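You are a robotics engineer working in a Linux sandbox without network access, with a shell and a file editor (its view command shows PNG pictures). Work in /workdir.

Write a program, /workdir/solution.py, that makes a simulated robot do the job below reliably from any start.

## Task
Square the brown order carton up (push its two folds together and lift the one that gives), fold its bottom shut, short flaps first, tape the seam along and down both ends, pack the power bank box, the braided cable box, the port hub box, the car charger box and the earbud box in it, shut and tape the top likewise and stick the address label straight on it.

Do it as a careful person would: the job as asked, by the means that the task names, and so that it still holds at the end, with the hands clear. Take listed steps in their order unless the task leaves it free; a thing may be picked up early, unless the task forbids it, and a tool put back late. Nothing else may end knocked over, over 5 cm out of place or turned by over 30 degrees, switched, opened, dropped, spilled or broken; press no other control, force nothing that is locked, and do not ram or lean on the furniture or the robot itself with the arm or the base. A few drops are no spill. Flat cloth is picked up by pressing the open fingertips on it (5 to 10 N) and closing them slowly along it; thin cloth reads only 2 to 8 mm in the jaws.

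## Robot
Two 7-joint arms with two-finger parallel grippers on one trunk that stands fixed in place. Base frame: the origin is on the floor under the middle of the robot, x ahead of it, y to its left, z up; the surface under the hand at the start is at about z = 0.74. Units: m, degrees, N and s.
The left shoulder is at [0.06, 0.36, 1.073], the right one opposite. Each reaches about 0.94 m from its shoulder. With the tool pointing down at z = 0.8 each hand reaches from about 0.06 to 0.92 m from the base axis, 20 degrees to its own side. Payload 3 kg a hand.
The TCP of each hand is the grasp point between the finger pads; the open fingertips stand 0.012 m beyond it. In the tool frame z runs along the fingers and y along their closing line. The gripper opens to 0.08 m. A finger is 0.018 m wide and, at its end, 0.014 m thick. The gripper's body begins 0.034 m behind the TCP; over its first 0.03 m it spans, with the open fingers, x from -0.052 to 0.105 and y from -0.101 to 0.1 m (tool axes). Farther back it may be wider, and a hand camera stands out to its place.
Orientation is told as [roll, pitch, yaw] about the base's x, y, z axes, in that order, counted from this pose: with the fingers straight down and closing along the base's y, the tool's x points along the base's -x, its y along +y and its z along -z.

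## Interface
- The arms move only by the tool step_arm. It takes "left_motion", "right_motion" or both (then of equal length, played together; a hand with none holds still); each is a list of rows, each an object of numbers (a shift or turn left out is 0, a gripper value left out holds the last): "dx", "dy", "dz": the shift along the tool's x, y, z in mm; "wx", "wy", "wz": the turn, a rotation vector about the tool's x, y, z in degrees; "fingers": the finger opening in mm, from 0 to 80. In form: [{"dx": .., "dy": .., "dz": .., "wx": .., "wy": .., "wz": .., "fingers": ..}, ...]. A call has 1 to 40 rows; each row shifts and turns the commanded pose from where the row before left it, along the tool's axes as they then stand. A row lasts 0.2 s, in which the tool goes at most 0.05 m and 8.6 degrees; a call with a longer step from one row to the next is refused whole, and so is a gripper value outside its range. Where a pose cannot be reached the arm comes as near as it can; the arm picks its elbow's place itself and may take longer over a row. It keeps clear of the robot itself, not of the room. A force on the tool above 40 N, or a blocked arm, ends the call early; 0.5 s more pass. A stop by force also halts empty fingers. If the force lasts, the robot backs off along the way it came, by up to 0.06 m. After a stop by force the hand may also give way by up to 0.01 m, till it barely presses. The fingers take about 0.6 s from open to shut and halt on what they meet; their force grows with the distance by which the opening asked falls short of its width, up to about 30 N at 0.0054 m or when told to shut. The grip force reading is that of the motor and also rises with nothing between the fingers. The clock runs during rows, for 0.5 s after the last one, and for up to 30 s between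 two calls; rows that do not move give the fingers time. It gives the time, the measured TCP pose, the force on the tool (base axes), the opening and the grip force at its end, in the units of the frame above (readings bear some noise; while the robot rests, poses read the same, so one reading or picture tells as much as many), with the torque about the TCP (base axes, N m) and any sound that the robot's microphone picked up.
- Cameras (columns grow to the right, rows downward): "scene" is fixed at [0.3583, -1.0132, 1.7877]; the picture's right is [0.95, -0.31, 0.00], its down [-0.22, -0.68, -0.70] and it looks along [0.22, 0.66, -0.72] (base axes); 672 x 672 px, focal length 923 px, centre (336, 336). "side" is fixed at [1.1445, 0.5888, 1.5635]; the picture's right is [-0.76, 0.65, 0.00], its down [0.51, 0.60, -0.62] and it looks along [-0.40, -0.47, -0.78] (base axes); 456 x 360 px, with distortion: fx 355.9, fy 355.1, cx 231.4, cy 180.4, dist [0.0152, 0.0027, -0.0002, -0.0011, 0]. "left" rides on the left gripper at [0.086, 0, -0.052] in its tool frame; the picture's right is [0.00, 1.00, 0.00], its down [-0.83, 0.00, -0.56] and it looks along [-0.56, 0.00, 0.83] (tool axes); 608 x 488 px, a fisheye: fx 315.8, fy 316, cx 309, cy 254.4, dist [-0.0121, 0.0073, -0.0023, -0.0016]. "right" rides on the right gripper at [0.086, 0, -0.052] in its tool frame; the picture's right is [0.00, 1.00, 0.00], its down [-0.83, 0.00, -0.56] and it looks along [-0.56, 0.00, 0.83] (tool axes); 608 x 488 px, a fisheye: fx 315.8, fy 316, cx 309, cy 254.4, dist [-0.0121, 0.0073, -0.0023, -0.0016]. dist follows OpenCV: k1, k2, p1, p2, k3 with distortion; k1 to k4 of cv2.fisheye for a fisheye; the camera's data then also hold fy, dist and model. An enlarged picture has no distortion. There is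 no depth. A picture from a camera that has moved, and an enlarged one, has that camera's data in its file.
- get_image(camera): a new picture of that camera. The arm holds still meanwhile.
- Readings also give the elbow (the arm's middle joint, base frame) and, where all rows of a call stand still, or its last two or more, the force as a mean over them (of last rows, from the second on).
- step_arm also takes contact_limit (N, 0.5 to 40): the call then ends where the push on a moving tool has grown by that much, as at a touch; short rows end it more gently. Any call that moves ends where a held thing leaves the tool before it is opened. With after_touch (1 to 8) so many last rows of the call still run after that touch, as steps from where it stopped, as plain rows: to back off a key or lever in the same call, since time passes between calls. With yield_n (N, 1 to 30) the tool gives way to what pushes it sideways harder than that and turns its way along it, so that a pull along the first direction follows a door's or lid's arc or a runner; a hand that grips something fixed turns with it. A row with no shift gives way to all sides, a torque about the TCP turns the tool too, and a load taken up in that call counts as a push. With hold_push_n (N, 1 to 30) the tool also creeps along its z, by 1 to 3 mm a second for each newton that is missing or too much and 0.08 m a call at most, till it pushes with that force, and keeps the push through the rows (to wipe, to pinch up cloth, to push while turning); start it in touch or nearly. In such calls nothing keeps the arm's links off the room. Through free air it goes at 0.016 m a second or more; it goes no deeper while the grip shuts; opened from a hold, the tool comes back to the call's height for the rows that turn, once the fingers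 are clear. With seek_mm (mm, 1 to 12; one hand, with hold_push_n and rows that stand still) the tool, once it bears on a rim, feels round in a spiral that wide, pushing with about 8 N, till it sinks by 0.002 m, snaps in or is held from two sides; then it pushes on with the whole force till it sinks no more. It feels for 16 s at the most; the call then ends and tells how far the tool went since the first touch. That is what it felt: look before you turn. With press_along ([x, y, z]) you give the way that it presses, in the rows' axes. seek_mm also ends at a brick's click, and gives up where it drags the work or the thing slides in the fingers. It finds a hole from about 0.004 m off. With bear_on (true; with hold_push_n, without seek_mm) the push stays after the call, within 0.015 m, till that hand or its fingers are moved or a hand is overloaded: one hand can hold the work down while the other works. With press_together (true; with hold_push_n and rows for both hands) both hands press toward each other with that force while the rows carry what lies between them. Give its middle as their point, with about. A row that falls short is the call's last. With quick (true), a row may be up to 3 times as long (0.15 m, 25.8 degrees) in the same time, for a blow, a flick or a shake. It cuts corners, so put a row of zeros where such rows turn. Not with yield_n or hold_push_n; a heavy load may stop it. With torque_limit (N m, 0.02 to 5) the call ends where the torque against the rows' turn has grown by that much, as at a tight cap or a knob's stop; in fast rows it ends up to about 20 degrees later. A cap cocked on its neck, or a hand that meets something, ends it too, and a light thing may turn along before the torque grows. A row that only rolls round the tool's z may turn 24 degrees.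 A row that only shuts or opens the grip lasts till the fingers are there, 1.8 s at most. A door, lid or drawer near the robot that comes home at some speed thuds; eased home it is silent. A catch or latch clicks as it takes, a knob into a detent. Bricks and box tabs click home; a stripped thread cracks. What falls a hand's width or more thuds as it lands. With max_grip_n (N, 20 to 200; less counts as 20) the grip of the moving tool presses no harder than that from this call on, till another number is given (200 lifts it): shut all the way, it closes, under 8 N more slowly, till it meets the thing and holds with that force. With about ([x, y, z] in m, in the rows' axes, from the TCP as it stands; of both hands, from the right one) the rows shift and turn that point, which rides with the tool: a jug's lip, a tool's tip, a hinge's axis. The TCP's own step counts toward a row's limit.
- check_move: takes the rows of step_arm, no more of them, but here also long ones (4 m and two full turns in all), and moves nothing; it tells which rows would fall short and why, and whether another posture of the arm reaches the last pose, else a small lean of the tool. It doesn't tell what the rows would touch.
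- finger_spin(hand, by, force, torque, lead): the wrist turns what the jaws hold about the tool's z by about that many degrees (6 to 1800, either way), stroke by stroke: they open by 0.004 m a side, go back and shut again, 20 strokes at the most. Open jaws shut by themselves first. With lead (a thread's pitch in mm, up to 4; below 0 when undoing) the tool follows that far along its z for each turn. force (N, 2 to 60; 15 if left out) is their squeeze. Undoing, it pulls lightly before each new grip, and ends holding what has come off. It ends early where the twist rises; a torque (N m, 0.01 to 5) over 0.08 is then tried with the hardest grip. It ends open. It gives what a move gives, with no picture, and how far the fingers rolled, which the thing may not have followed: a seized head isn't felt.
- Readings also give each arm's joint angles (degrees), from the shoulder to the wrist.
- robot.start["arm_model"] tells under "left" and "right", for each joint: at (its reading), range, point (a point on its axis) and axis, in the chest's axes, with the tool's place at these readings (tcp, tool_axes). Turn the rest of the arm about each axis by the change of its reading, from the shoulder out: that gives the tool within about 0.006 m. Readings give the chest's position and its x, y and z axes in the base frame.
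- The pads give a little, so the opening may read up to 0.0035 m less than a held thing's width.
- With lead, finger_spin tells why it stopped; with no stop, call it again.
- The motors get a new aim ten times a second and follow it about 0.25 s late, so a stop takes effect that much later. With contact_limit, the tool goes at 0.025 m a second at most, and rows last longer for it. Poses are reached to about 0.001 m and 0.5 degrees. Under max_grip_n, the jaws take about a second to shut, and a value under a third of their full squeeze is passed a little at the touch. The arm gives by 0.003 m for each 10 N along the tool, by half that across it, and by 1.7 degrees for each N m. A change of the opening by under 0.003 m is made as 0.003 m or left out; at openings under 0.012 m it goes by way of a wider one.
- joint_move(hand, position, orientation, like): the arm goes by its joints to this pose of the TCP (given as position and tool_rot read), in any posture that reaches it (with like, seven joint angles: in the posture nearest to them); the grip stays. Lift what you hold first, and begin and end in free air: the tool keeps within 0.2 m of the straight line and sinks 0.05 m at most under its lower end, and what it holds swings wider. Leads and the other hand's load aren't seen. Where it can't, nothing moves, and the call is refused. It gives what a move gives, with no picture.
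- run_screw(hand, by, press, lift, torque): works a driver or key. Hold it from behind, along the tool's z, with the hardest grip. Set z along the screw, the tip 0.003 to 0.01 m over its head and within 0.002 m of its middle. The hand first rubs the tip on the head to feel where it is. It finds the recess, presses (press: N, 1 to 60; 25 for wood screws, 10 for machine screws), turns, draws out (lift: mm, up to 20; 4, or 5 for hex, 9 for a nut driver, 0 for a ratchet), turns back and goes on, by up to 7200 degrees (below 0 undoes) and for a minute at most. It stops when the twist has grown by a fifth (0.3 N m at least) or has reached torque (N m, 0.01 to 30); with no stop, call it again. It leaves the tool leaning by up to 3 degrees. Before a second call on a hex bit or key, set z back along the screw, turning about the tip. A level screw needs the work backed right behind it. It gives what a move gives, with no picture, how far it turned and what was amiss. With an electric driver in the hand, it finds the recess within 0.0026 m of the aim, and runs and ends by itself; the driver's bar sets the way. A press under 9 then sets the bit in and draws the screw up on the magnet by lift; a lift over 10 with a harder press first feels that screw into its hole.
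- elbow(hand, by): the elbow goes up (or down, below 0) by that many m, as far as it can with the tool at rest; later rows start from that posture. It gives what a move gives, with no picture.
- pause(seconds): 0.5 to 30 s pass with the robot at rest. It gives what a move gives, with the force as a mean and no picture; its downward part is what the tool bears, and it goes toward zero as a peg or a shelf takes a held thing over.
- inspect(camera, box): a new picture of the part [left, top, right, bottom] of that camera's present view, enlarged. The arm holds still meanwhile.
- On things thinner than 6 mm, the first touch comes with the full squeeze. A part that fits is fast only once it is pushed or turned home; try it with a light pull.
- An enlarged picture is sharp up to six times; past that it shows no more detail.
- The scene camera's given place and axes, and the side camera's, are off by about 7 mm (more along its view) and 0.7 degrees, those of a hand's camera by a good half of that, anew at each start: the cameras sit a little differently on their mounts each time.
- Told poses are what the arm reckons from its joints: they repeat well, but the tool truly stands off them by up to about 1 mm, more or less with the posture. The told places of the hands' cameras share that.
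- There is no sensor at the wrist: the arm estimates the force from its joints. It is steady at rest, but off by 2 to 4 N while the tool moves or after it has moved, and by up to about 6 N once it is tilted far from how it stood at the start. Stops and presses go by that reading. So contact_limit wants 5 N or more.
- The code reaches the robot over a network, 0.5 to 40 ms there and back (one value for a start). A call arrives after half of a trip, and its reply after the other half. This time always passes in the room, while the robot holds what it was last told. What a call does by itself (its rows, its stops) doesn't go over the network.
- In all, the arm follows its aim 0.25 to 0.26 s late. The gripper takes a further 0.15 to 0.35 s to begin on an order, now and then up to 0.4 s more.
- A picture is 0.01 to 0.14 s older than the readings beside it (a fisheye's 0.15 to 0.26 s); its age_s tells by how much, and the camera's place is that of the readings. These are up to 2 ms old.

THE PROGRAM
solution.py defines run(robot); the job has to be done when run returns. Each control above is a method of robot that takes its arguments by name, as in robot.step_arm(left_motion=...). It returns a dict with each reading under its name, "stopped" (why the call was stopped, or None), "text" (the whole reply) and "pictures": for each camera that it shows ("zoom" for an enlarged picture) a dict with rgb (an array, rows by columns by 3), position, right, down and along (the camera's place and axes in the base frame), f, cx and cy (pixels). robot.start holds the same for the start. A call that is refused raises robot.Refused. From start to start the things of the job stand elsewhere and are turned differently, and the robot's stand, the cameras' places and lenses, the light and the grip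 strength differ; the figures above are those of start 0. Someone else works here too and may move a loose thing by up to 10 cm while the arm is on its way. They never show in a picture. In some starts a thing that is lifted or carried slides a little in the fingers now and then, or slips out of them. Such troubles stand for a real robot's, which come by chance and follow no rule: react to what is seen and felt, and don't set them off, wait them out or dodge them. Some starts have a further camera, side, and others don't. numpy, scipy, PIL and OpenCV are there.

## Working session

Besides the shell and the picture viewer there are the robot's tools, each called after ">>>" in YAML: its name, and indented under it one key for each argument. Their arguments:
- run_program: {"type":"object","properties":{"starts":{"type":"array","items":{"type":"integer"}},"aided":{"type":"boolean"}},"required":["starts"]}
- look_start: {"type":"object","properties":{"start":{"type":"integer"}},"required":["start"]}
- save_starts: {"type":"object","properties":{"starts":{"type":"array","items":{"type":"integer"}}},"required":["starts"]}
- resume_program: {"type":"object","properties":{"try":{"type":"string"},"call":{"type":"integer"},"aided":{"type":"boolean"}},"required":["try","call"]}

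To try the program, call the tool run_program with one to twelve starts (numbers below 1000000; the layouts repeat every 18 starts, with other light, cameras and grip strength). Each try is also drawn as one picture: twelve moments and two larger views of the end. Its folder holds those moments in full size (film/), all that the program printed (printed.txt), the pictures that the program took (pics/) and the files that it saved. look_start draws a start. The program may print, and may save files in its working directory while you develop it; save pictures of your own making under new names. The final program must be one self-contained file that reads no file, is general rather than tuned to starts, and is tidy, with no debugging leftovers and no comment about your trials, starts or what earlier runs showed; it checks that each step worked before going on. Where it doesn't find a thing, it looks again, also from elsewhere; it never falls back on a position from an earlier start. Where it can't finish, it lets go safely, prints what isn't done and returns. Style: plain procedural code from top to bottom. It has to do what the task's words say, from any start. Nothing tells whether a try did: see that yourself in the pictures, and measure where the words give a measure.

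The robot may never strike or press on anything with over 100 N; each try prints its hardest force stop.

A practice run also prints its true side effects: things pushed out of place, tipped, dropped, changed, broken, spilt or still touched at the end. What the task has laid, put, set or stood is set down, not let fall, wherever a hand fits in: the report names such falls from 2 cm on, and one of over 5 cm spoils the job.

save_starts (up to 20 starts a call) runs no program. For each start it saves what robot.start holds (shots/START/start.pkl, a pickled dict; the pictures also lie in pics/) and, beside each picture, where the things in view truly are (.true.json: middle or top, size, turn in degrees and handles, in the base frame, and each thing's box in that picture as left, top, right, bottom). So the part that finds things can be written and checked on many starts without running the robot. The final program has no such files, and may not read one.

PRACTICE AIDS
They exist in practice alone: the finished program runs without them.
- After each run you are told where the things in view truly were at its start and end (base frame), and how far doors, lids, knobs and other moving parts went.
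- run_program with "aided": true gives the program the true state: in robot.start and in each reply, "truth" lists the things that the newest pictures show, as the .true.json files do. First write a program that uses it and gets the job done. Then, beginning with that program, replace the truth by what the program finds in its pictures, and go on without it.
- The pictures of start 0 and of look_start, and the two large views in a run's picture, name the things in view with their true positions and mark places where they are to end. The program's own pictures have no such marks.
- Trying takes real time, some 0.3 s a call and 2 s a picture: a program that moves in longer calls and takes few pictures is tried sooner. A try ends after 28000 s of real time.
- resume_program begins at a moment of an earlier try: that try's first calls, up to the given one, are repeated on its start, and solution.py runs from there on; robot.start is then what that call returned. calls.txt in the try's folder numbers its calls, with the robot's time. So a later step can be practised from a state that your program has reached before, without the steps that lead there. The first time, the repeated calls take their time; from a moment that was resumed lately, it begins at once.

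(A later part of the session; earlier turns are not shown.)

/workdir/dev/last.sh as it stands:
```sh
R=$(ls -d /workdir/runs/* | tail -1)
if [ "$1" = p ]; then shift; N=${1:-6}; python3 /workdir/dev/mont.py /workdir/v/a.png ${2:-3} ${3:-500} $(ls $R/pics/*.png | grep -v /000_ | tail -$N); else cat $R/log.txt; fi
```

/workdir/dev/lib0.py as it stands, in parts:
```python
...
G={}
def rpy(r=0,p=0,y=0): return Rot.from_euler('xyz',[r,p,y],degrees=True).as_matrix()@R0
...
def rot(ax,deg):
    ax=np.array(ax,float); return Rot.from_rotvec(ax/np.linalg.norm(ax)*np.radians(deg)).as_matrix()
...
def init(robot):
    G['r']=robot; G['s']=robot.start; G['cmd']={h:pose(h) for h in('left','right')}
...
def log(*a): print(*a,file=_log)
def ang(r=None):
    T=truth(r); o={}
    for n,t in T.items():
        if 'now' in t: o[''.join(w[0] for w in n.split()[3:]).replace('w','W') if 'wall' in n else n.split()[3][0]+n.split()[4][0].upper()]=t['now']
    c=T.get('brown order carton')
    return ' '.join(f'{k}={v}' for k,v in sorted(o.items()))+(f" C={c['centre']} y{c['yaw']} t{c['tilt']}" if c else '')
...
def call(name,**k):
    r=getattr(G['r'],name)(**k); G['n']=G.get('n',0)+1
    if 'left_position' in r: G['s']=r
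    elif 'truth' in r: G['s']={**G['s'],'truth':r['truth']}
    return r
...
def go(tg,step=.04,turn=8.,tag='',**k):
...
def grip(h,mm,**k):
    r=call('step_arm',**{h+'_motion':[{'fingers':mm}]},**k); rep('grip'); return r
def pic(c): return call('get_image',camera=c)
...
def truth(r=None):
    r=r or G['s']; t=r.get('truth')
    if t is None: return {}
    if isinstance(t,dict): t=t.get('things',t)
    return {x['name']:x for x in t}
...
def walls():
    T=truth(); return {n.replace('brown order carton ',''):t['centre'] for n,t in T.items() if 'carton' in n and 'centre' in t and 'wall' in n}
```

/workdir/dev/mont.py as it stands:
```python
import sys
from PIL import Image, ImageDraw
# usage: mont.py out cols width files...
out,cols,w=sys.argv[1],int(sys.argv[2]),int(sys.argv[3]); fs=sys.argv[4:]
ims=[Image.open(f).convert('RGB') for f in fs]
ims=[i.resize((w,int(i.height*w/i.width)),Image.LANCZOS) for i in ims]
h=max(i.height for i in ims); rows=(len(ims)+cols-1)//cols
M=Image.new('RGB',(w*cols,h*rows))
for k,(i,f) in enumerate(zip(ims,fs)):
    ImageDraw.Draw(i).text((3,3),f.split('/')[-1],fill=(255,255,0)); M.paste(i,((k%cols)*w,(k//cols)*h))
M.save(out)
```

View /workdir/v/a.png

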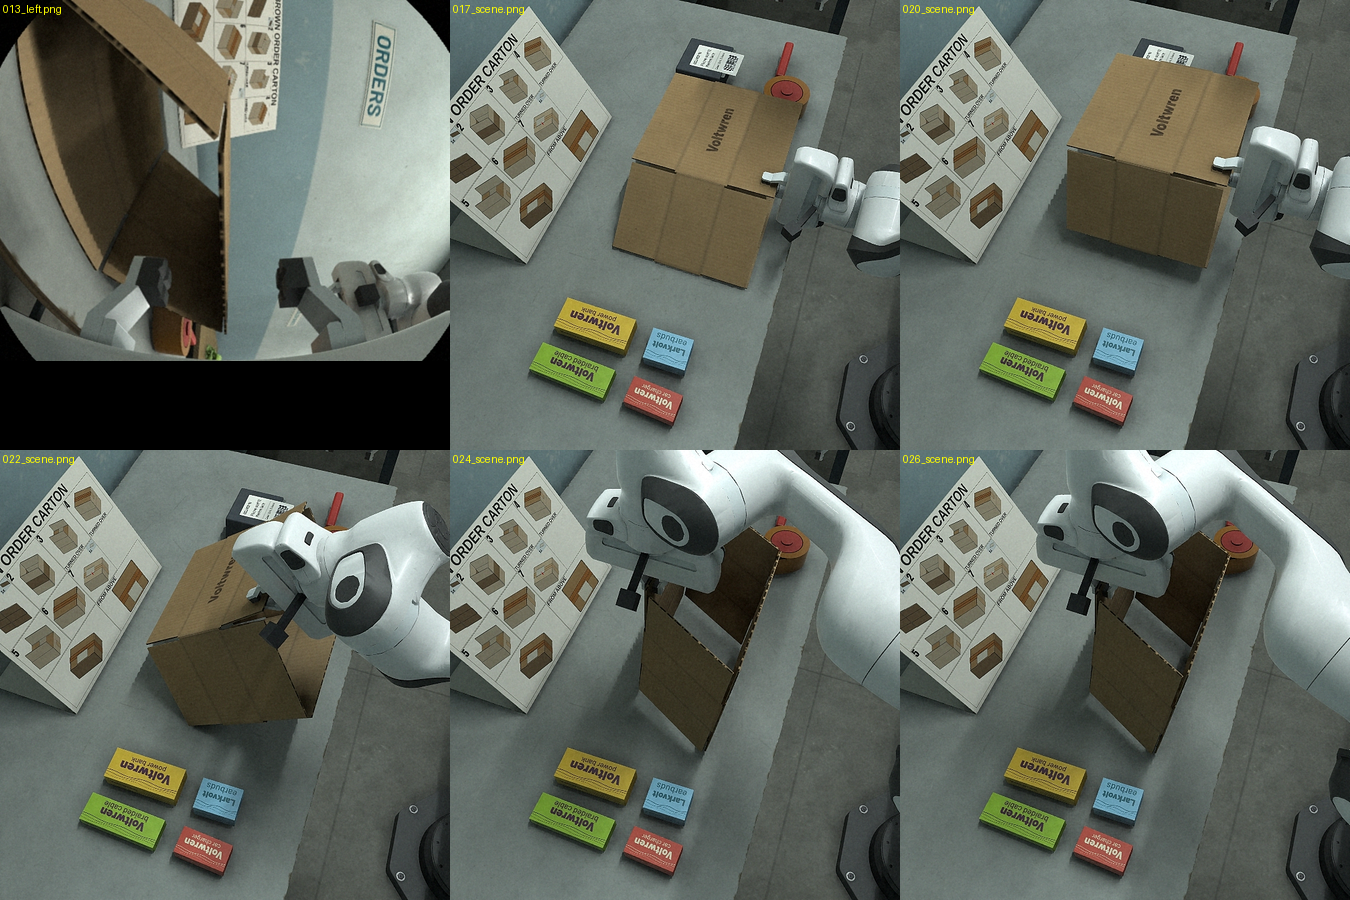

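```bash
cd /workdir; 
cat > dev/e1.py <<'EOF'
def run(robot):
    init(robot); G['q']=1
    RL,RR=rpy(0,0,-90),rpy(0,0,90)
    L=np.array([.745,.14,.999])
    go({'left':[(L+[0,0,.03],RL),(L,RL)]},step=.02); pic('scene'); log(ang(),walls())
    def P(a,z=0):
        a=np.radians(a); return L+[-.176*np.sin(a)-.004,.04+.176*np.cos(a)-.22,z]
    go({'right':(P(63,.07),RR,60)})
    go({'right':(P(63),RR,60)},step=.02); pic('scene')
    grip('right',0)
    for top in (135,150,165):
        go({'right':[(P(a),RR) for a in np.linspace(70,top,8)]},step=.02); pic('scene')
        go({'right':[(P(a),RR) for a in np.linspace(top,85,6)]},step=.02)
        grip('right',70); call('pause',seconds=2); pic('scene'); log('REST',ang(),walls())
        a=truth()['brown order carton back wall']['now']
        go({'right':(P(180-a),RR)},step=.02); grip('right',0)
EOF
cat dev/lib0.py dev/e1.py > solution.py
```

```text
(no output)
```

>>> resume_program:
  try: "017_start11"
  call: 21
  aided: true

```text
start 11: the program ran to its end; ended at 86 s after 30 calls; force stops 0; side effects: order carton back bottom is still touched; picture: runs/018_start11/film.png
truly, at the start (base frame, m): brown order carton middle [0.73, 0.09, 0.742], turned -90.0 degrees; power bank box middle [0.825, 0.285, 0.758], turned 1.0 degrees; brown order carton inside top [0.685, 0.09, 0.833], turned -90.0 degrees; braided cable box middle [0.83, 0.372, 0.753], turned -1.0 degrees; port hub box middle [0.81, -0.28, 0.754], turned 1.0 degrees; car charger box middle [0.68, 0.372, 0.758], turned -2.0 degrees; earbud box middle [0.685, 0.285, 0.759], turned 2.0 degrees; address label middle [0.815, -0.405, 0.815], turned -90.0 degrees; brown order carton left bottom flap middle [0.638, 0.13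, 0.749], turned to 0.0 degrees (shut 90.0, open 0.0); brown order carton back bottom flap middle [0.634, -0.09, 0.752], turned to 0.0 degrees (shut 90.0, open 0.0); brown order carton right bottom flap middle [0.638, -0.13, 0.745], turned to -0.0 degrees (shut 90.0, open 0.0); brown order carton front bottom flap middle [0.634, 0.09, 0.742], turned to 0.0 degrees (shut 90.0, open 0.0); brown order carton back wall middle [0.73, -0.09, 0.752], turned to 178.0 degrees (shut 90.0, open 0.0); brown order carton left wall middle [0.73, 0.13, 0.749], turned to 2.0 degrees (shut 90.0, open 0.0); brown order carton back top flap middle [0.826, -0.09, 0.752], turned to 0.0 degrees (shut 90.0, open 0.0); red tape gun middle [0.646, -0.416, 0.769], turned 92.0 degrees
truly, at the end (base frame, m): brown order carton middle [0.618, 0.178, 0.881], turned -90.0 degrees; power bank box middle [0.825, 0.285, 0.758], turned 1.0 degrees; brown order carton inside top [0.71, 0.178, 0.926], turned -90.0 degrees; braided cable box middle [0.83, 0.372, 0.753], turned -1.0 degrees; port hub box middle [0.81, -0.28, 0.754], turned 1.0 degrees; car charger box middle [0.68, 0.372, 0.758], turned -2.0 degrees; earbud box middle [0.698, 0.298, 0.759], turned -1.0 degrees; address label middle [0.815, -0.405, 0.815], turned -90.0 degrees; brown order carton back bottom flap middle [0.745, 0.047, 0.978], turned to -0.2 degrees (shut 90.0, open 0.0); brown order carton right bottom flap middle [0.681, -0.018, 0.974], turned to 1.3 degrees (shut 90.0, open 0.0); brown order carton left bottom flap middle [0.683, 0.244, 0.974], turned to 0.0 degrees (shut 90.0, open 0.0); brown order carton front bottom flap middle [0.618, 0.178, 0.978], turned to -0.7 degrees (shut 90.0, open 0.0); brown order carton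 back wall middle [0.745, 0.047, 0.881], turned to 137.0 degrees (shut 90.0, open 0.0); brown order carton right wall middle [0.68, -0.019, 0.881], turned to 43.0 degrees (shut 90.0, open 0.0); brown order carton left wall middle [0.683, 0.244, 0.881], turned to 43.0 degrees (shut 90.0, open 0.0); brown order carton right top flap middle [0.68, -0.019, 0.789], turned to 0.5 degrees (shut 90.0, open 0.0)
truly, parts that move: brown order carton left bottom flap turns from 90 (shut) to 0 (open) degrees: 0 at the start, 0 to 0 on the way, 0 at the end; brown order carton back bottom flap turns from 90 (shut) to 0 (open) degrees: 0 at the start, -5.1 to 1.3 on the way, -0.2 at the end; brown order carton right bottom flap turns from 90 (shut) to 0 (open) degrees: -0 at the start, -0.6 to 2.5 on the way, 1.3 at the end; brown order carton front bottom flap turns from 90 (shut) to 0 (open) degrees: 0 at the start, -0.7 to 0 on the way, -0.7 at the end; brown order carton back wall turns from 90 (shut) to 0 (open) degrees: 178 at the start, 110.1 to 178 on the way, 137 at the end; brown order carton left wall turns from 90 (shut) to 0 (open) degrees: 2 at the start, 2 to 69.9 on the way, 43 at the end; brown order carton back top flap turns from 90 (shut) to 0 (open) degrees: 0 at the start, 0 to 0.3 on the way, 0.3 at the end; brown order carton right wall turns from 90 (shut) to 0 (open) degrees: 42 at the start, 42 to 63.3 on the way, 43 at the end
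```

```bash
cd /workdir; sh dev/last.sh | cut -c1-250 | tail -62; sh dev/last.sh p 8 4 400
```

```text
    l [0.7452, 0.1405, 1.0031] [-0.1, -0.6, -90.0] F [-0.1, 2.4, 4.9] w 0.0032 26.4 q [9, 34, 11, 79, -6, 66, -69]
    r [0.589, 0.0072, 1.0668] [0.0, 0.0, 89.9] F [-1.5, 0.6, 0.6] w 0.0601 0.0 q [15, 18, 21, 96, -7, 66, -50]
     ['right hand out of reach, approached as far as the arm can: row 10 (row 10: the arm would meet the other arm; short by 0.033 m and 0.0 degrees)']
#4 [] t=45.4 stop=None bB=-0.1 bT=0.2 bW=119.3 fB=0.0 lB=0.0 lW=60.7 rB=-0.6 rW=60.7 C=[0.584, 0.134, 0.881] y-90.0 t90
    l [0.7452, 0.1405, 1.0031] [-0.1, -0.6, -90.1] F [-0.2, 2.7, 4.8] w 0.0032 26.1 q [9, 34, 11, 79, -6, 66, -69]
    r [0.5889, 0.0066, 1.0659] [0.0, 0.0, 89.9] F [-1.2, 0.9, 1.0] w 0.0601 0.1 q [15, 18, 21, 96, -7, 66, -50]
     ['right hand out of reach, approached as far as the arm can: row 1 (row 1: the arm would meet the other arm; short by 0.018 m and 0.0 degrees)']
#6 [grip] t=46.9 stop=None bB=-0.1 bT=0.2 bW=119.3 fB=0.0 lB=0.0 lW=60.7 rB=-0.6 rW=60.7 C=[0.584, 0.134, 0.881] y-90.0 t90
    l [0.7452, 0.1405, 1.0031] [-0.1, -0.6, -90.1] F [0.0, 2.5, 4.8] w 0.0032 25.8 q [9, 34, 11, 79, -6, 66, -69]
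    r [0.5892, 0.0068, 1.0661] [-0.1, 0.0, 89.9] F [-0.8, 0.2, 1.2] w 0.0 20.5 q [15, 18, 21, 96, -7, 66, -50]
#7 [] t=47.6 stop=None bB=-0.1 bT=0.2 bW=119.3 fB=0.0 lB=0.0 lW=60.7 rB=-0.6 rW=60.7 C=[0.584, 0.134, 0.881] y-90.0 t90
    l [0.7452, 0.1405, 1.0031] [-0.1, -0.6, -90.1] F [0.0, 2.5, 4.7] w 0.0032 25.7 q [9, 34, 11, 79, -6, 66, -69]
    r [0.5892, 0.0068, 1.0661] [-0.1, 0.0, 89.9] F [-0.8, 0.3, 1.2] w 0.0 20.5 q [15, 18, 21, 96, -7, 66, -50]
     ['right hand out of reach, approached as far as the arm can: row 1 (row 1: the arm would meet the other arm; short by 0.017 m and 0.0 degrees)']
#9 [] t=52.1 stop=None bB=-0.0 bW=119.3 fB=0.0 lB=0.0 lW=60.7 rB=-0.6 rT=0.5 rW=60.7 C=[0.584, 0.134, 0.881] y-90.0 t90
    l [0.7451, 0.1405, 1.0031] [0.0, -0.5, -90.1] F [-0.3, 1.6, 4.8] w 0.0032 26.2 q [9, 34, 11, 79, -6, 66, -68]
    r [0.5657, -0.0241, 0.9992] [-0.1, 0.0, 89.9] F [-1.7, -1.1, 0.7] w 0.0 19.8 q [13, 15, 21, 110, -6, 55, -51]
#10 [grip] t=53.4 stop=None bB=-0.0 bW=120.9 fB=0.0 lB=0.0 lW=59.1 rB=1.4 rT=0.5 rW=59.1 C=[0.587, 0.139, 0.881] y-90.0 t90
    l [0.7452, 0.1405, 1.0031] [-0.1, -0.5, -90.1] F [-0.2, 2.3, 4.5] w 0.0032 26.5 q [9, 34, 11, 79, -6, 66, -68]
    r [0.5653, -0.0239, 0.9994] [-0.1, 0.0, 90.1] F [-1.1, -0.6, 0.3] w 0.0695 0.0 q [13, 15, 21, 110, -6, 55, -52]
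REST bB=-0.0 bW=120.9 fB=0.0 lB=0.0 lW=59.1 rB=1.4 rT=0.5 rW=59.1 C=[0.587, 0.139, 0.881] y-90.0 t90 {'back wall': [0.745, 0.046, 0.881], 'right wall': [0.665, -0.039, 0.881], 'left wall': [0.667, 0.224, 0.881]}
#13 [] t=57.1 stop=None bB=-0.2 bW=136.3 fB=0.0 lB=0.0 lW=43.7 rB=2.5 rT=0.5 rW=43.7 C=[0.617, 0.176, 0.881] y-90.0 t90
    l [0.7453, 0.1405, 1.0031] [-0.1, -0.5, -90.1] F [1.0, 2.3, 4.3] w 0.0032 26.0 q [9, 34, 11, 79, -6, 66, -68]
    r [0.5785, 0.0181, 0.999] [0.0, 0.0, 90.1] F [-1.1, -0.2, -0.1] w 0.0695 0.1 q [16, 21, 21, 102, -9, 58, -48]
     ['right hand out of reach, approached as far as the arm can: row 3 (row 3: the arm would meet the other arm; short by 0.015 m and 0.0 degrees)']
#14 [grip] t=58.6 stop=None bB=-0.1 bW=127.7 fB=0.0 lB=0.0 lW=52.3 rB=1.5 rT=0.5 rW=52.3 C=[0.599, 0.156, 0.881] y-90.0 t90
    l [0.7451, 0.1405, 1.0031] [-0.1, -0.4, -90.1] F [0.4, 2.4, 4.3] w 0.0032 25.6 q [9, 34, 11, 79, -6, 66, -68]
    r [0.579, 0.0186, 0.999] [0.1, 0.0, 90.1] F [-0.3, -0.1, -0.1] w 0.0 19.0 q [16, 21, 21, 102, -9, 58, -48]
#15 [] t=62.1 stop=None bB=-0.0 bT=0.2 bW=125.2 fB=-0.7 lB=0.0 lW=54.8 rB=1.5 rW=54.8 C=[0.594, 0.15, 0.881] y-90.0 t90
    l [0.7451, 0.1404, 1.0031] [0.0, -0.4, -90.1] F [-0.1, 2.5, 5.5] w 0.0032 26.2 q [9, 34, 11, 79, -6, 66, -68]
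    r [0.6535, -0.1923, 0.9991] [0.2, 0.0, 90.1] F [-0.8, 0.0, 0.1] w 0.0 19.3 q [2, 16, 14, 108, -4, 56, -71]
#17 [] t=64.8 stop=None bB=-0.1 bW=125.2 fB=-0.7 lB=0.0 lW=54.8 rB=1.5 rT=0.5 rW=54.8 C=[0.594, 0.15, 0.881] y-90.0 t90
    l [0.7452, 0.1404, 1.0031] [-0.1, -0.4, -90.1] F [0.0, 1.6, 5.7] w 0.0032 25.9 q [9, 34, 11, 79, -6, 66, -68]
    r [0.5655, -0.0241, 0.999] [0.1, 0.1, 90.0] F [-1.6, -1.3, 2.0] w 0.0 18.9 q [13, 15, 21, 110, -6, 55, -51]
#18 [grip] t=66.1 stop=None bB=-0.1 bW=125.2 fB=-0.7 lB=0.0 lW=54.8 rB=1.5 rT=0.5 rW=54.8 C=[0.594, 0.15, 0.881] y-90.0 t90
    l [0.7451, 0.1404, 1.0031] [-0.1, -0.4, -90.1] F [0.3, 2.0, 5.2] w 0.0032 25.8 q [9, 34, 11, 79, -6, 66, -68]
    r [0.566, -0.0238, 0.9992] [0.1, 0.1, 90.0] F [-2.3, -0.4, 2.0] w 0.0698 0.1 q [13, 15, 21, 110, -6, 55, -51]
REST bB=-0.1 bW=125.2 fB=-0.7 lB=0.0 lW=54.8 rB=1.5 rT=0.5 rW=54.8 C=[0.594, 0.15, 0.881] y-90.0 t90 {'back wall': [0.745, 0.046, 0.881], 'right wall': [0.669, -0.033, 0.881], 'left wall': [0.671, 0.23, 0.881]}
#21 [] t=69.8 stop=None bB=-0.2 bW=136.8 fB=-0.7 lB=0.0 lW=43.2 rB=2.4 rT=0.5 rW=43.2 C=[0.618, 0.178, 0.881] y-90.0 t90
    l [0.7451, 0.1404, 1.003] [-0.1, -0.4, -90.1] F [0.5, 1.7, 4.8] w 0.0032 26.2 q [9, 34, 11, 79, -6, 66, -68]
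    r [0.5804, 0.0167, 0.9987] [0.1, 0.1, 90.0] F [-2.1, 0.5, 1.1] w 0.0698 0.0 q [16, 21, 21, 102, -9, 58, -48]
     ['right hand out of reach, approached as far as the arm can: row 3 (row 3: the arm would meet the other arm; short by 0.011 m and 0.0 degrees)']
#22 [grip] t=71.1 stop=None bB=-0.2 bW=129.5 fB=-0.7 lB=0.0 lW=50.5 rB=1.5 rT=0.5 rW=50.5 C=[0.602, 0.161, 0.881] y-90.0 t90
    l [0.7451, 0.1404, 1.003] [-0.1, -0.4, -90.1] F [0.1, 2.1, 5.2] w 0.0032 25.8 q [9, 34, 11, 79, -6, 66, -68]
    r [0.5808, 0.016, 0.9991] [0.0, 0.1, 89.9] F [-1.5, 1.2, 1.0] w 0.0 20.4 q [16, 21, 21, 102, -9, 58, -48]
#23 [] t=76.0 stop=None bB=-0.1 bT=0.3 bW=125.2 fB=-0.7 lB=0.0 lW=54.8 rB=1.4 rW=54.8 C=[0.594, 0.15, 0.881] y-90.0 t90
    l [0.7452, 0.1404, 1.003] [-0.1, -0.4, -90.1] F [-0.2, 2.2, 5.0] w 0.0032 26.1 q [9, 34, 11, 79, -6, 66, -68]
    r [0.6963, -0.2107, 0.9993] [0.1, 0.1, 89.9] F [-2.1, -0.7, 1.6] w 0.0 20.5 q [1, 22, 13, 99, -6, 59, -72]
#25 [] t=79.7 stop=None bB=-0.1 bW=125.2 fB=-0.7 lB=0.0 lW=54.8 rB=1.4 rT=0.5 rW=54.8 C=[0.594, 0.15, 0.881] y-90.0 t90
    l [0.7451, 0.1404, 1.003] [-0.1, -0.4, -90.1] F [0.3, 2.1, 4.0] w 0.0032 26.1 q [9, 34, 11, 79, -6, 66, -68]
    r [0.5662, -0.0247, 0.9992] [0.0, 0.2, 89.9] F [-1.3, 0.8, 1.9] w 0.0 20.4 q [13, 15, 21, 110, -7, 55, -51]
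#26 [grip] t=81.0 stop=None bB=-0.0 bW=125.2 fB=-0.7 lB=0.0 lW=54.8 rB=1.4 rT=0.5 rW=54.8 C=[0.594, 0.15, 0.881] y-90.0 t90
    l [0.7451, 0.1404, 1.003] [-0.1, -0.4, -90.1] F [0.0, 2.3, 4.5] w 0.0032 26.1 q [9, 34, 11, 79, -6, 66, -68]
    r [0.5659, -0.0247, 0.9994] [0.0, 0.2, 89.9] F [-1.2, 1.1, 2.1] w 0.0695 0.1 q [13, 15, 21, 110, -6, 55, -51]
REST bB=-0.0 bW=125.2 fB=-0.7 lB=0.0 lW=54.8 rB=1.4 rT=0.5 rW=54.8 C=[0.594, 0.15, 0.881] y-90.0 t90 {'back wall': [0.745, 0.046, 0.881], 'right wall': [0.669, -0.033, 0.881], 'left wall': [0.671, 0.23, 0.881]}
#29 [] t=84.6 stop=None bB=-0.2 bW=137.0 fB=-0.7 lB=0.0 lW=43.0 rB=2.4 rT=0.5 rW=43.0 C=[0.618, 0.178, 0.881] y-90.0 t90
    l [0.7451, 0.1404, 1.003] [-0.1, -0.3, -90.1] F [0.2, 2.0, 4.5] w 0.0032 25.8 q [9, 34, 11, 79, -6, 66, -68]
    r [0.5813, 0.0174, 0.999] [0.0, 0.2, 89.9] F [-2.4, 0.4, 0.8] w 0.0695 0.2 q [16, 21, 21, 101, -9, 58, -48]
     ['right hand out of reach, approached as far as the arm can: row 3 (row 3: the arm would meet the other arm; short by 0.01 m and 0.0 degrees)']
#30 [grip] t=86.3 stop=None bB=-0.2 bW=137.0 fB=-0.7 lB=0.0 lW=43.0 rB=1.3 rT=0.5 rW=43.0 C=[0.618, 0.178, 0.881] y-90.0 t90
    l [0.7451, 0.1404, 1.003] [-0.1, -0.3, -90.1] F [0.2, 2.4, 4.5] w 0.0032 26.3 q [9, 34, 11, 79, -6, 66, -68]
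    r [0.5809, 0.0173, 0.9991] [0.0, 0.2, 89.9] F [-2.1, 0.4, 0.6] w 0.0 20.2 q [16, 21, 21, 101, -9, 58, -48]
```

View /workdir/v/a.png

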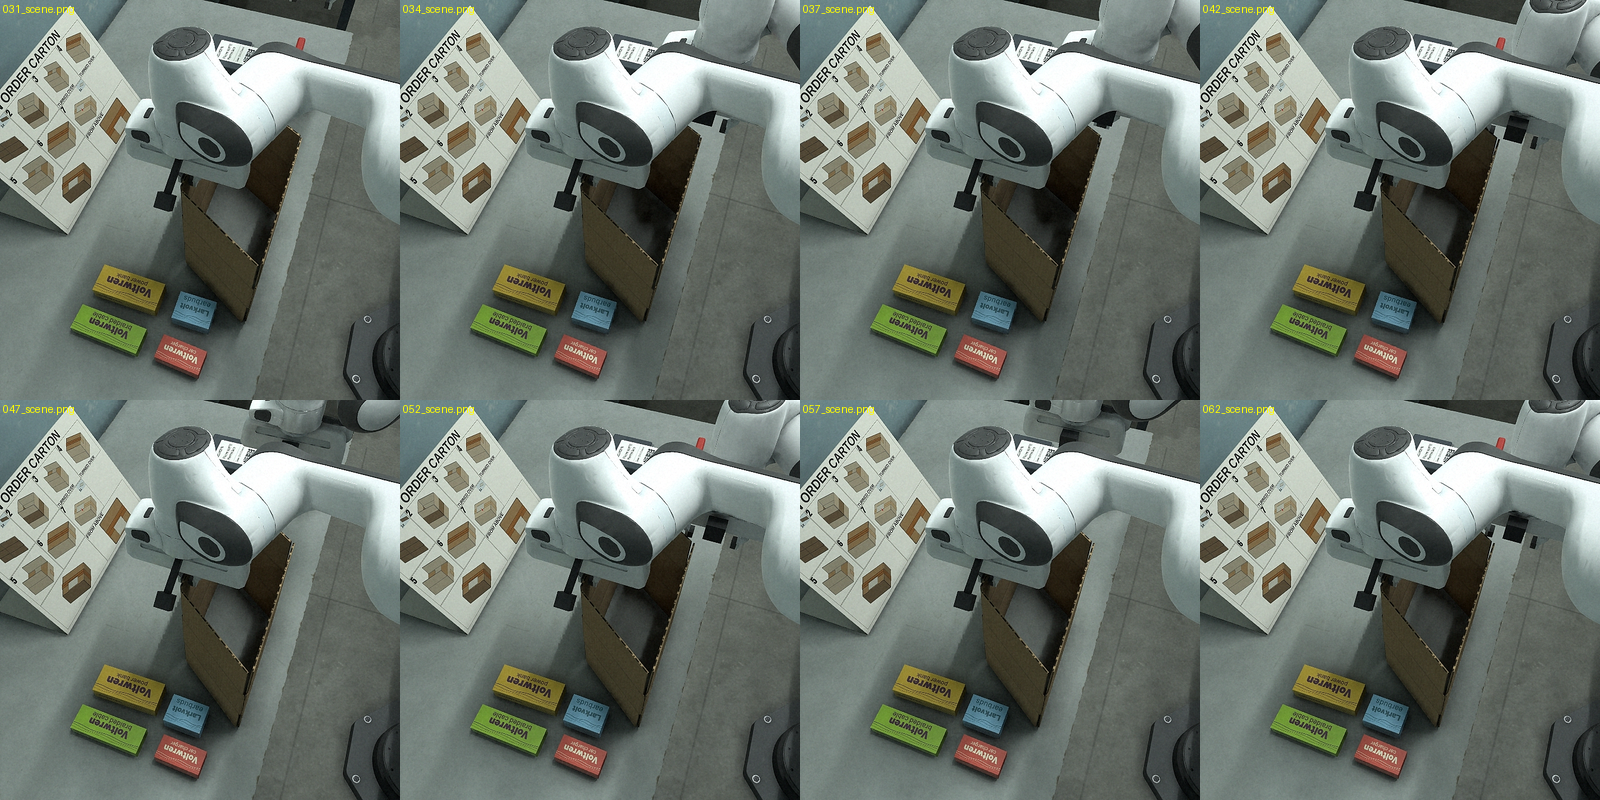

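```bash
cd /workdir; 
cat > dev/e1.py <<'EOF'
def run(robot):
    init(robot); G['q']=1; G['hands']=[]
    RL,RR=rot([1,0,0],-20)@rpy(0,0,-90),rot([1,0,0],20)@rpy(0,0,90)
    RH=rot([0,1,0],-90)@RL
    go({'left':([.53,-.022,.866],RH,50)})
    go({'left':([.604,-.052,.866],RH,50)},step=.02)
    grip('left',0)
    go({'left':[([.604,-.03,.90],RH),([.604,.0,.97],RH),([.68,.07,1.04],rot([0,1,0],-45)@RL),([.745,.07,1.04],RL)]},step=.02,turn=5)
    L=np.array([.745,.07,1.004])
    G['hands']=['left','right']
    go({'left':(L,RL)},step=.01); pic('scene'); log(ang(),walls())
    def P(a,z=0):
        a=np.radians(a); return L+[-.176*np.sin(a)-.004,.04+.176*np.cos(a)-.22,z]
    go({'right':(P(63,.07),RR,60)})
    go({'right':(P(63),RR,60)},step=.02); pic('scene')
    r=grip('right',0); G['hands']=[]
    if r['right_width']<.002: return
    for top in (135,150,165):
        go({'right':[(P(a),RR) for a in np.linspace(70,top,8)]},step=.02); pic('scene'); log(ang())
        go({'right':[(P(a),RR) for a in np.linspace(top,85,6)]},step=.02)
        grip('right',70); call('pause',seconds=2); pic('scene'); log('REST',ang(),walls())
        a=truth()['brown order carton back wall']['now']
        go({'right':(P(180-a),RR)},step=.02); grip('right',0)
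EOF
cat dev/lib0.py dev/e1.py > solution.py
```

```text
(no output)
```

>>> resume_program:
  try: "016_start11"
  call: 7
  aided: true

```text
start 11: the program ran to its end; ended at 41 s after 10 calls; force stops 0; side effects: order carton back bottom is still touched; picture: runs/019_start11/film.png
truly, at the start (base frame, m): brown order carton middle [0.73, 0.09, 0.742], turned -90.0 degrees; power bank box middle [0.825, 0.285, 0.758], turned 1.0 degrees; brown order carton inside top [0.685, 0.09, 0.833], turned -90.0 degrees; braided cable box middle [0.83, 0.372, 0.753], turned -1.0 degrees; port hub box middle [0.81, -0.28, 0.754], turned 1.0 degrees; car charger box middle [0.68, 0.372, 0.758], turned -2.0 degrees; earbud box middle [0.685, 0.285, 0.759], turned 2.0 degrees; address label middle [0.815, -0.405, 0.815], turned -90.0 degrees; brown order carton left bottom flap middle [0.638, 0.13, 0.749], turned to 0.0 degrees (shut 90.0, open 0.0); brown order carton back bottom flap middle [0.634, -0.09, 0.752], turned to 0.0 degrees (shut 90.0, open 0.0); brown order carton right bottom flap middle [0.638, -0.13, 0.745], turned to -0.0 degrees (shut 90.0, open 0.0); brown order carton front bottom flap middle [0.634, 0.09, 0.742], turned to 0.0 degrees (shut 90.0, open 0.0); brown order carton back wall middle [0.73, -0.09, 0.752], turned to 178.0 degrees (shut 90.0, open 0.0); brown order carton left wall middle [0.73, 0.13, 0.749], turned to 2.0 degrees (shut 90.0, open 0.0); brown order carton back top flap middle [0.826, -0.09, 0.752], turned to 0.0 degrees (shut 90.0, open 0.0); red tape gun middle [0.646, -0.416, 0.769], turned 92.0 degrees
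truly, at the end (base frame, m): brown order carton middle [0.663, 0.088, 0.842], turned -90.0 degrees; power bank box middle [0.825, 0.285, 0.758], turned 1.0 degrees; brown order carton inside top [0.702, 0.089, 0.936], turned -90.0 degrees; braided cable box middle [0.83, 0.372, 0.753], turned -1.0 degrees; port hub box middle [0.81, -0.28, 0.754], turned 1.0 degrees; car charger box middle [0.68, 0.372, 0.758], turned -2.0 degrees; earbud box middle [0.685, 0.285, 0.759], turned 2.0 degrees; address label middle [0.815, -0.405, 0.815], turned -90.0 degrees; brown order carton back bottom flap middle [0.712, -0.023, 1.013], turned to -5.7 degrees (shut 90.0, open 0.0); brown order carton right bottom flap middle [0.656, -0.099, 0.958], turned to -0.0 degrees (shut 90.0, open 0.0); brown order carton left bottom flap middle [0.656, 0.164, 0.96], turned to 0.0 degrees (shut 90.0, open 0.0); brown order carton front bottom flap middle [0.599, 0.088, 0.914], turned to 0.0 degrees (shut 90.0, open 0.0); brown order carton back wall middle [0.772, -0.023, 0.938], turned to 128.6 degrees (shut 90.0, open 0.0); brown order carton left wall middle [0.717, 0.164, 0.891], turned to 51.4 degrees (shut 90.0, open 0.0); brown order carton right wall middle [0.718, -0.099, 0.889], turned to 51.4 degrees (shut 90.0, open 0.0); brown order carton back top flap middle [0.836, -0.023, 0.866], turned to 0.1 degrees (shut 90.0, open 0.0)
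truly, parts that move: brown order carton left bottom flap turns from 90 (shut) to 0 (open) degrees: 0 at the start, 0 to 0 on the way, 0 at the end; brown order carton back bottom flap turns from 90 (shut) to 0 (open) degrees: 0 at the start, -7.9 to 0.1 on the way, -5.7 at the end; brown order carton right bottom flap turns from 90 (shut) to 0 (open) degrees: -0 at the start, -0 to -0 on the way, -0 at the end; brown order carton front bottom flap turns from 90 (shut) to 0 (open) degrees: 0 at the start, 0 to 0 on the way, 0 at the end; brown order carton back wall turns from 90 (shut) to 0 (open) degrees: 178 at the start, 115.8 to 178 on the way, 128.6 at the end; brown order carton left wall turns from 90 (shut) to 0 (open) degrees: 2 at the start, 2 to 64.2 on the way, 51.4 at the end; brown order carton back top flap turns from 90 (shut) to 0 (open) degrees: 0 at the start, 0 to 0.1 on the way, 0.1 at the end; brown order carton right wall turns from 90 (shut) to 0 (open) degrees: 42 at the start, 42 to 64.2 on the way, 51.4 at the end
```

```bash
cd /workdir; sh dev/last.sh | cut -c1-200 | tail -62; sh dev/last.sh p 8 4 400
```

```text
#1 [] t=28.5 stop=None bB=0.1 bW=138.0 fB=0.0 lB=0.0 lW=42.0 rB=-0.0 rW=42.0 C=[0.73, -0.012, 0.742] y-90.0 t0
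#2 [] t=29.8 stop=None bB=0.1 bT=0.1 bW=138.0 fB=0.0 lB=0.0 lW=42.0 rB=-0.0 rW=42.0 C=[0.73, -0.012, 0.742] y-90.0 t0
#3 [grip] t=31.1 stop=None bB=-0.2 bT=0.1 bW=137.9 fB=0.0 lB=0.0 lW=42.1 rB=-0.0 rW=42.1 C=[0.73, -0.012, 0.742] y-90.0 t0
#4 [] t=35.5 stop=None bB=-7.9 bT=0.1 bW=115.8 fB=0.0 lB=0.0 lW=64.2 rB=-0.0 rW=64.2 C=[0.669, 0.052, 0.829] y-90.0 t42
     ['left hand out of reach, approached as far as the arm can: row 19 (row 19: joint 5, 6 at its end (1 is at the shoulder); short by 0.009 m and 6.0 degrees)']
#5 [] t=36.2 stop=None bB=-7.7 bT=0.1 bW=116.0 fB=0.0 lB=0.0 lW=64.0 rB=-0.0 rW=64.0 C=[0.669, 0.052, 0.829] y-90.0 t42
    l [0.6925, 0.0689, 1.0429] [38.1, -16.4, -102.4] F [-0.3, -2.2, 10.8] w 0.004 26.0 q [22, 32, -2, 76, -163, -32, 93]
    r [0.6498, -0.3494, 1.0497] [0.0, -0.1, 89.9] F [-1.5, -0.6, 0.8] w 0.0601 0.1 q [-6, 8, 8, 111, -1, 60, -88]
     ['left hand out of reach, approached as far as the arm can: row 1 (row 1: joint 5, 6 at its end (1 is at the shoulder); short by 0.008 m and 5.0 degrees)']
bB=-7.7 bT=0.1 bW=116.0 fB=0.0 lB=0.0 lW=64.0 rB=-0.0 rW=64.0 C=[0.669, 0.052, 0.829] y-90.0 t42 {'back wall': [0.779, -0.026, 0.952], 'left wall': [0.725, 0.145, 0.89], 'right wall': [0.723, -0.119, 
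#7 [] t=38.5 stop=None bB=-7.1 bT=0.1 bW=116.0 fB=0.0 lB=0.0 lW=64.0 rB=-0.0 rW=64.0 C=[0.669, 0.052, 0.829] y-90.0 t42
    l [0.6929, 0.0689, 1.0427] [38.0, -16.3, -102.4] F [-0.2, -2.1, 9.6] w 0.0043 26.5 q [22, 32, -2, 76, -163, -32, 93]
    r [0.5837, -0.0307, 1.0734] [0.1, -19.4, 89.9] F [-2.1, 0.3, 0.8] w 0.0601 0.0 q [7, 8, 22, 111, 17, 52, -70]
#8 [] t=39.8 stop=None bB=-5.9 bT=0.1 bW=128.3 fB=0.0 lB=0.0 lW=51.7 rB=-0.0 rW=51.7 C=[0.663, 0.088, 0.842] y-90.0 t48
    l [0.6933, 0.0708, 1.0371] [37.0, -16.5, -101.6] F [0.6, 2.1, 0.5] w 0.0032 26.4 q [22, 33, -3, 75, -163, -33, 93]
    r [0.5838, -0.0308, 1.0031] [0.0, -20.0, 89.9] F [-0.8, -1.7, 1.5] w 0.0601 0.0 q [7, 13, 22, 116, 18, 43, -73]
#10 [grip] t=41.3 stop=None bB=-5.7 bT=0.1 bW=128.6 fB=0.0 lB=0.0 lW=51.4 rB=-0.0 rW=51.4 C=[0.663, 0.088, 0.842] y-90.0 t49
    l [0.6934, 0.0703, 1.0369] [37.1, -16.4, -101.7] F [0.6, 1.9, 0.8] w 0.0032 26.3 q [22, 33, -3, 75, -163, -32, 93]
    r [0.5838, -0.031, 1.0032] [0.0, -20.0, 89.9] F [-0.9, -1.2, 1.4] w 0.0 20.4 q [7, 13, 22, 116, 18, 43, -73]
```

View /workdir/v/a.png

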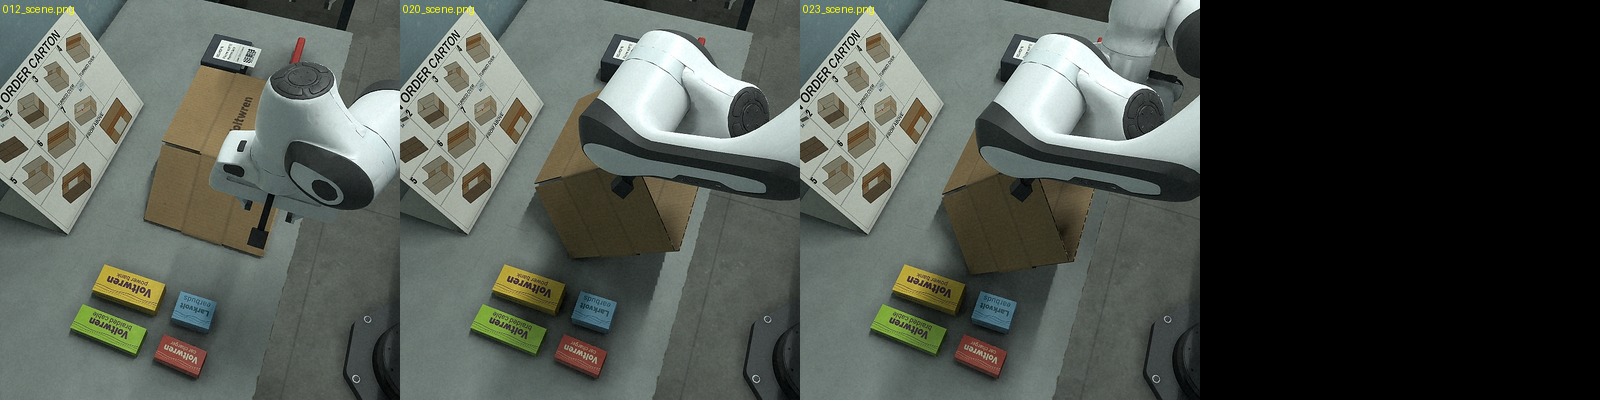

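```bash
cd /workdir; 
cat > dev/e1.py <<'EOF'
def run(robot):
    init(robot); G['q']=1
    RL=rpy(0,0,-90); RR=rot([1,0,0],30)@rpy(0,0,90)
    L=np.array([.745,.10,1.002])
    go({'left':[(L+[0,0,.03],RL),(L,RL)]},step=.02); pic('scene'); log(ang(),walls())
    G['hands']=['right']
    def P(a,z=0):
        a=np.radians(a); return L+[-.176*np.sin(a)-.004,.04+.176*np.cos(a)-.235,z]
    go({'right':(P(62,.07),RR,60)})
    go({'right':(P(62),RR,60)},step=.02); pic('scene')
    r=grip('right',0); G['hands']=[]
    if r['right_width']<.002: return
    for top in (135,150,165):
        go({'right':[(P(a),RR) for a in np.linspace(70,top,8)]},step=.02); pic('scene'); log(ang())
        go({'right':[(P(a),RR) for a in np.linspace(top,top-60,6)]},step=.02)
        grip('right',70); go({'right':(P(top-60,.06),RR)}); call('pause',seconds=2); pic('scene'); log('REST',ang(),walls())
        a=truth()['brown order carton back wall']['now']
        go({'right':[(P(180-a,.06),RR),(P(180-a),RR)]},step=.02); grip('right',0)
EOF
cat dev/lib0.py dev/e1.py > solution.py
```

```text
(no output)
```

>>> resume_program:
  try: "017_start11"
  call: 21
  aided: true

```text
start 11: the program ran to its end; ended at 91 s after 33 calls; force stops 0; side effects: order carton back bottom is still touched; order carton front bottom is still touched; picture: runs/020_start11/film.png
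truly, at the start (base frame, m): brown order carton middle [0.73, 0.09, 0.742], turned -90.0 degrees; power bank box middle [0.825, 0.285, 0.758], turned 1.0 degrees; brown order carton inside top [0.685, 0.09, 0.833], turned -90.0 degrees; braided cable box middle [0.83, 0.372, 0.753], turned -1.0 degrees; port hub box middle [0.81, -0.28, 0.754], turned 1.0 degrees; car charger box middle [0.68, 0.372, 0.758], turned -2.0 degrees; earbud box middle [0.685, 0.285, 0.759], turned 2.0 degrees; address label middle [0.815, -0.405, 0.815], turned -90.0 degrees; brown order carton left bottom flap middle [0.638, 0.13, 0.749], turned to 0.0 degrees (shut 90.0, open 0.0); brown order carton back bottom flap middle [0.634, -0.09, 0.752], turned to 0.0 degrees (shut 90.0, open 0.0); brown order carton right bottom flap middle [0.638, -0.13, 0.745], turned to -0.0 degrees (shut 90.0, open 0.0); brown order carton front bottom flap middle [0.634, 0.09, 0.742], turned to 0.0 degrees (shut 90.0, open 0.0); brown order carton back wall middle [0.73, -0.09, 0.752], turned to 178.0 degrees (shut 90.0, open 0.0); brown order carton left wall middle [0.73, 0.13, 0.749], turned to 2.0 degrees (shut 90.0, open 0.0); brown order carton back top flap middle [0.826, -0.09, 0.752], turned to 0.0 degrees (shut 90.0, open 0.0); red tape gun middle [0.646, -0.416, 0.769], turned 92.0 degrees
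truly, at the end (base frame, m): brown order carton middle [0.563, -0.008, 0.881], turned -89.0 degrees; power bank box middle [0.825, 0.285, 0.758], turned 1.0 degrees; brown order carton inside top [0.655, -0.007, 0.926], turned -89.0 degrees; braided cable box middle [0.83, 0.372, 0.753], turned -1.0 degrees; port hub box middle [0.81, -0.28, 0.754], turned 1.0 degrees; car charger box middle [0.68, 0.372, 0.758], turned -2.0 degrees; earbud box middle [0.685, 0.285, 0.759], turned 2.0 degrees; address label middle [0.815, -0.405, 0.815], turned -90.0 degrees; brown order carton right bottom flap middle [0.656, -0.134, 0.974], turned to -1.3 degrees (shut 90.0, open 0.0); brown order carton back bottom flap middle [0.746, 0.005, 0.978], turned to -0.1 degrees (shut 90.0, open 0.0); brown order carton left bottom flap middle [0.653, 0.131, 0.974], turned to 0.0 degrees (shut 90.0, open 0.0); brown order carton front bottom flap middle [0.563, -0.008, 0.978], turned to 0.7 degrees (shut 90.0, open 0.0); brown order carton right wall middle [0.656, -0.133, 0.881], turned to 93.3 degrees (shut 90.0, open 0.0); brown order carton back wall middle [0.746, 0.005, 0.881], turned to 86.7 degrees (shut 90.0, open 0.0); brown order carton left wall middle [0.653, 0.131, 0.882], turned to 93.3 degrees (shut 90.0, open 0.0); brown order carton right top flap middle [0.656, -0.132, 0.789], turned to 1.0 degrees (shut 90.0, open 0.0)
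truly, parts that move: brown order carton left bottom flap turns from 90 (shut) to 0 (open) degrees: 0 at the start, 0 to 0 on the way, 0 at the end; brown order carton back bottom flap turns from 90 (shut) to 0 (open) degrees: 0 at the start, -3 to 0.8 on the way, -0.1 at the end; brown order carton right bottom flap turns from 90 (shut) to 0 (open) degrees: -0 at the start, -10.2 to -0 on the way, -1.3 at the end; brown order carton front bottom flap turns from 90 (shut) to 0 (open) degrees: 0 at the start, -4.2 to 0.7 on the way, 0.7 at the end; brown order carton back wall turns from 90 (shut) to 0 (open) degrees: 178 at the start, 45 to 178 on the way, 86.7 at the end; brown order carton left wall turns from 90 (shut) to 0 (open) degrees: 2 at the start, 2 to 135 on the way, 93.3 at the end; brown order carton back top flap turns from 90 (shut) to 0 (open) degrees: 0 at the start, 0 to 0.3 on the way, 0.3 at the end; brown order carton right wall turns from 90 (shut) to 0 (open) degrees: 63.1 at the start, 60.1 to 135 on the way, 93.3 at the end
```

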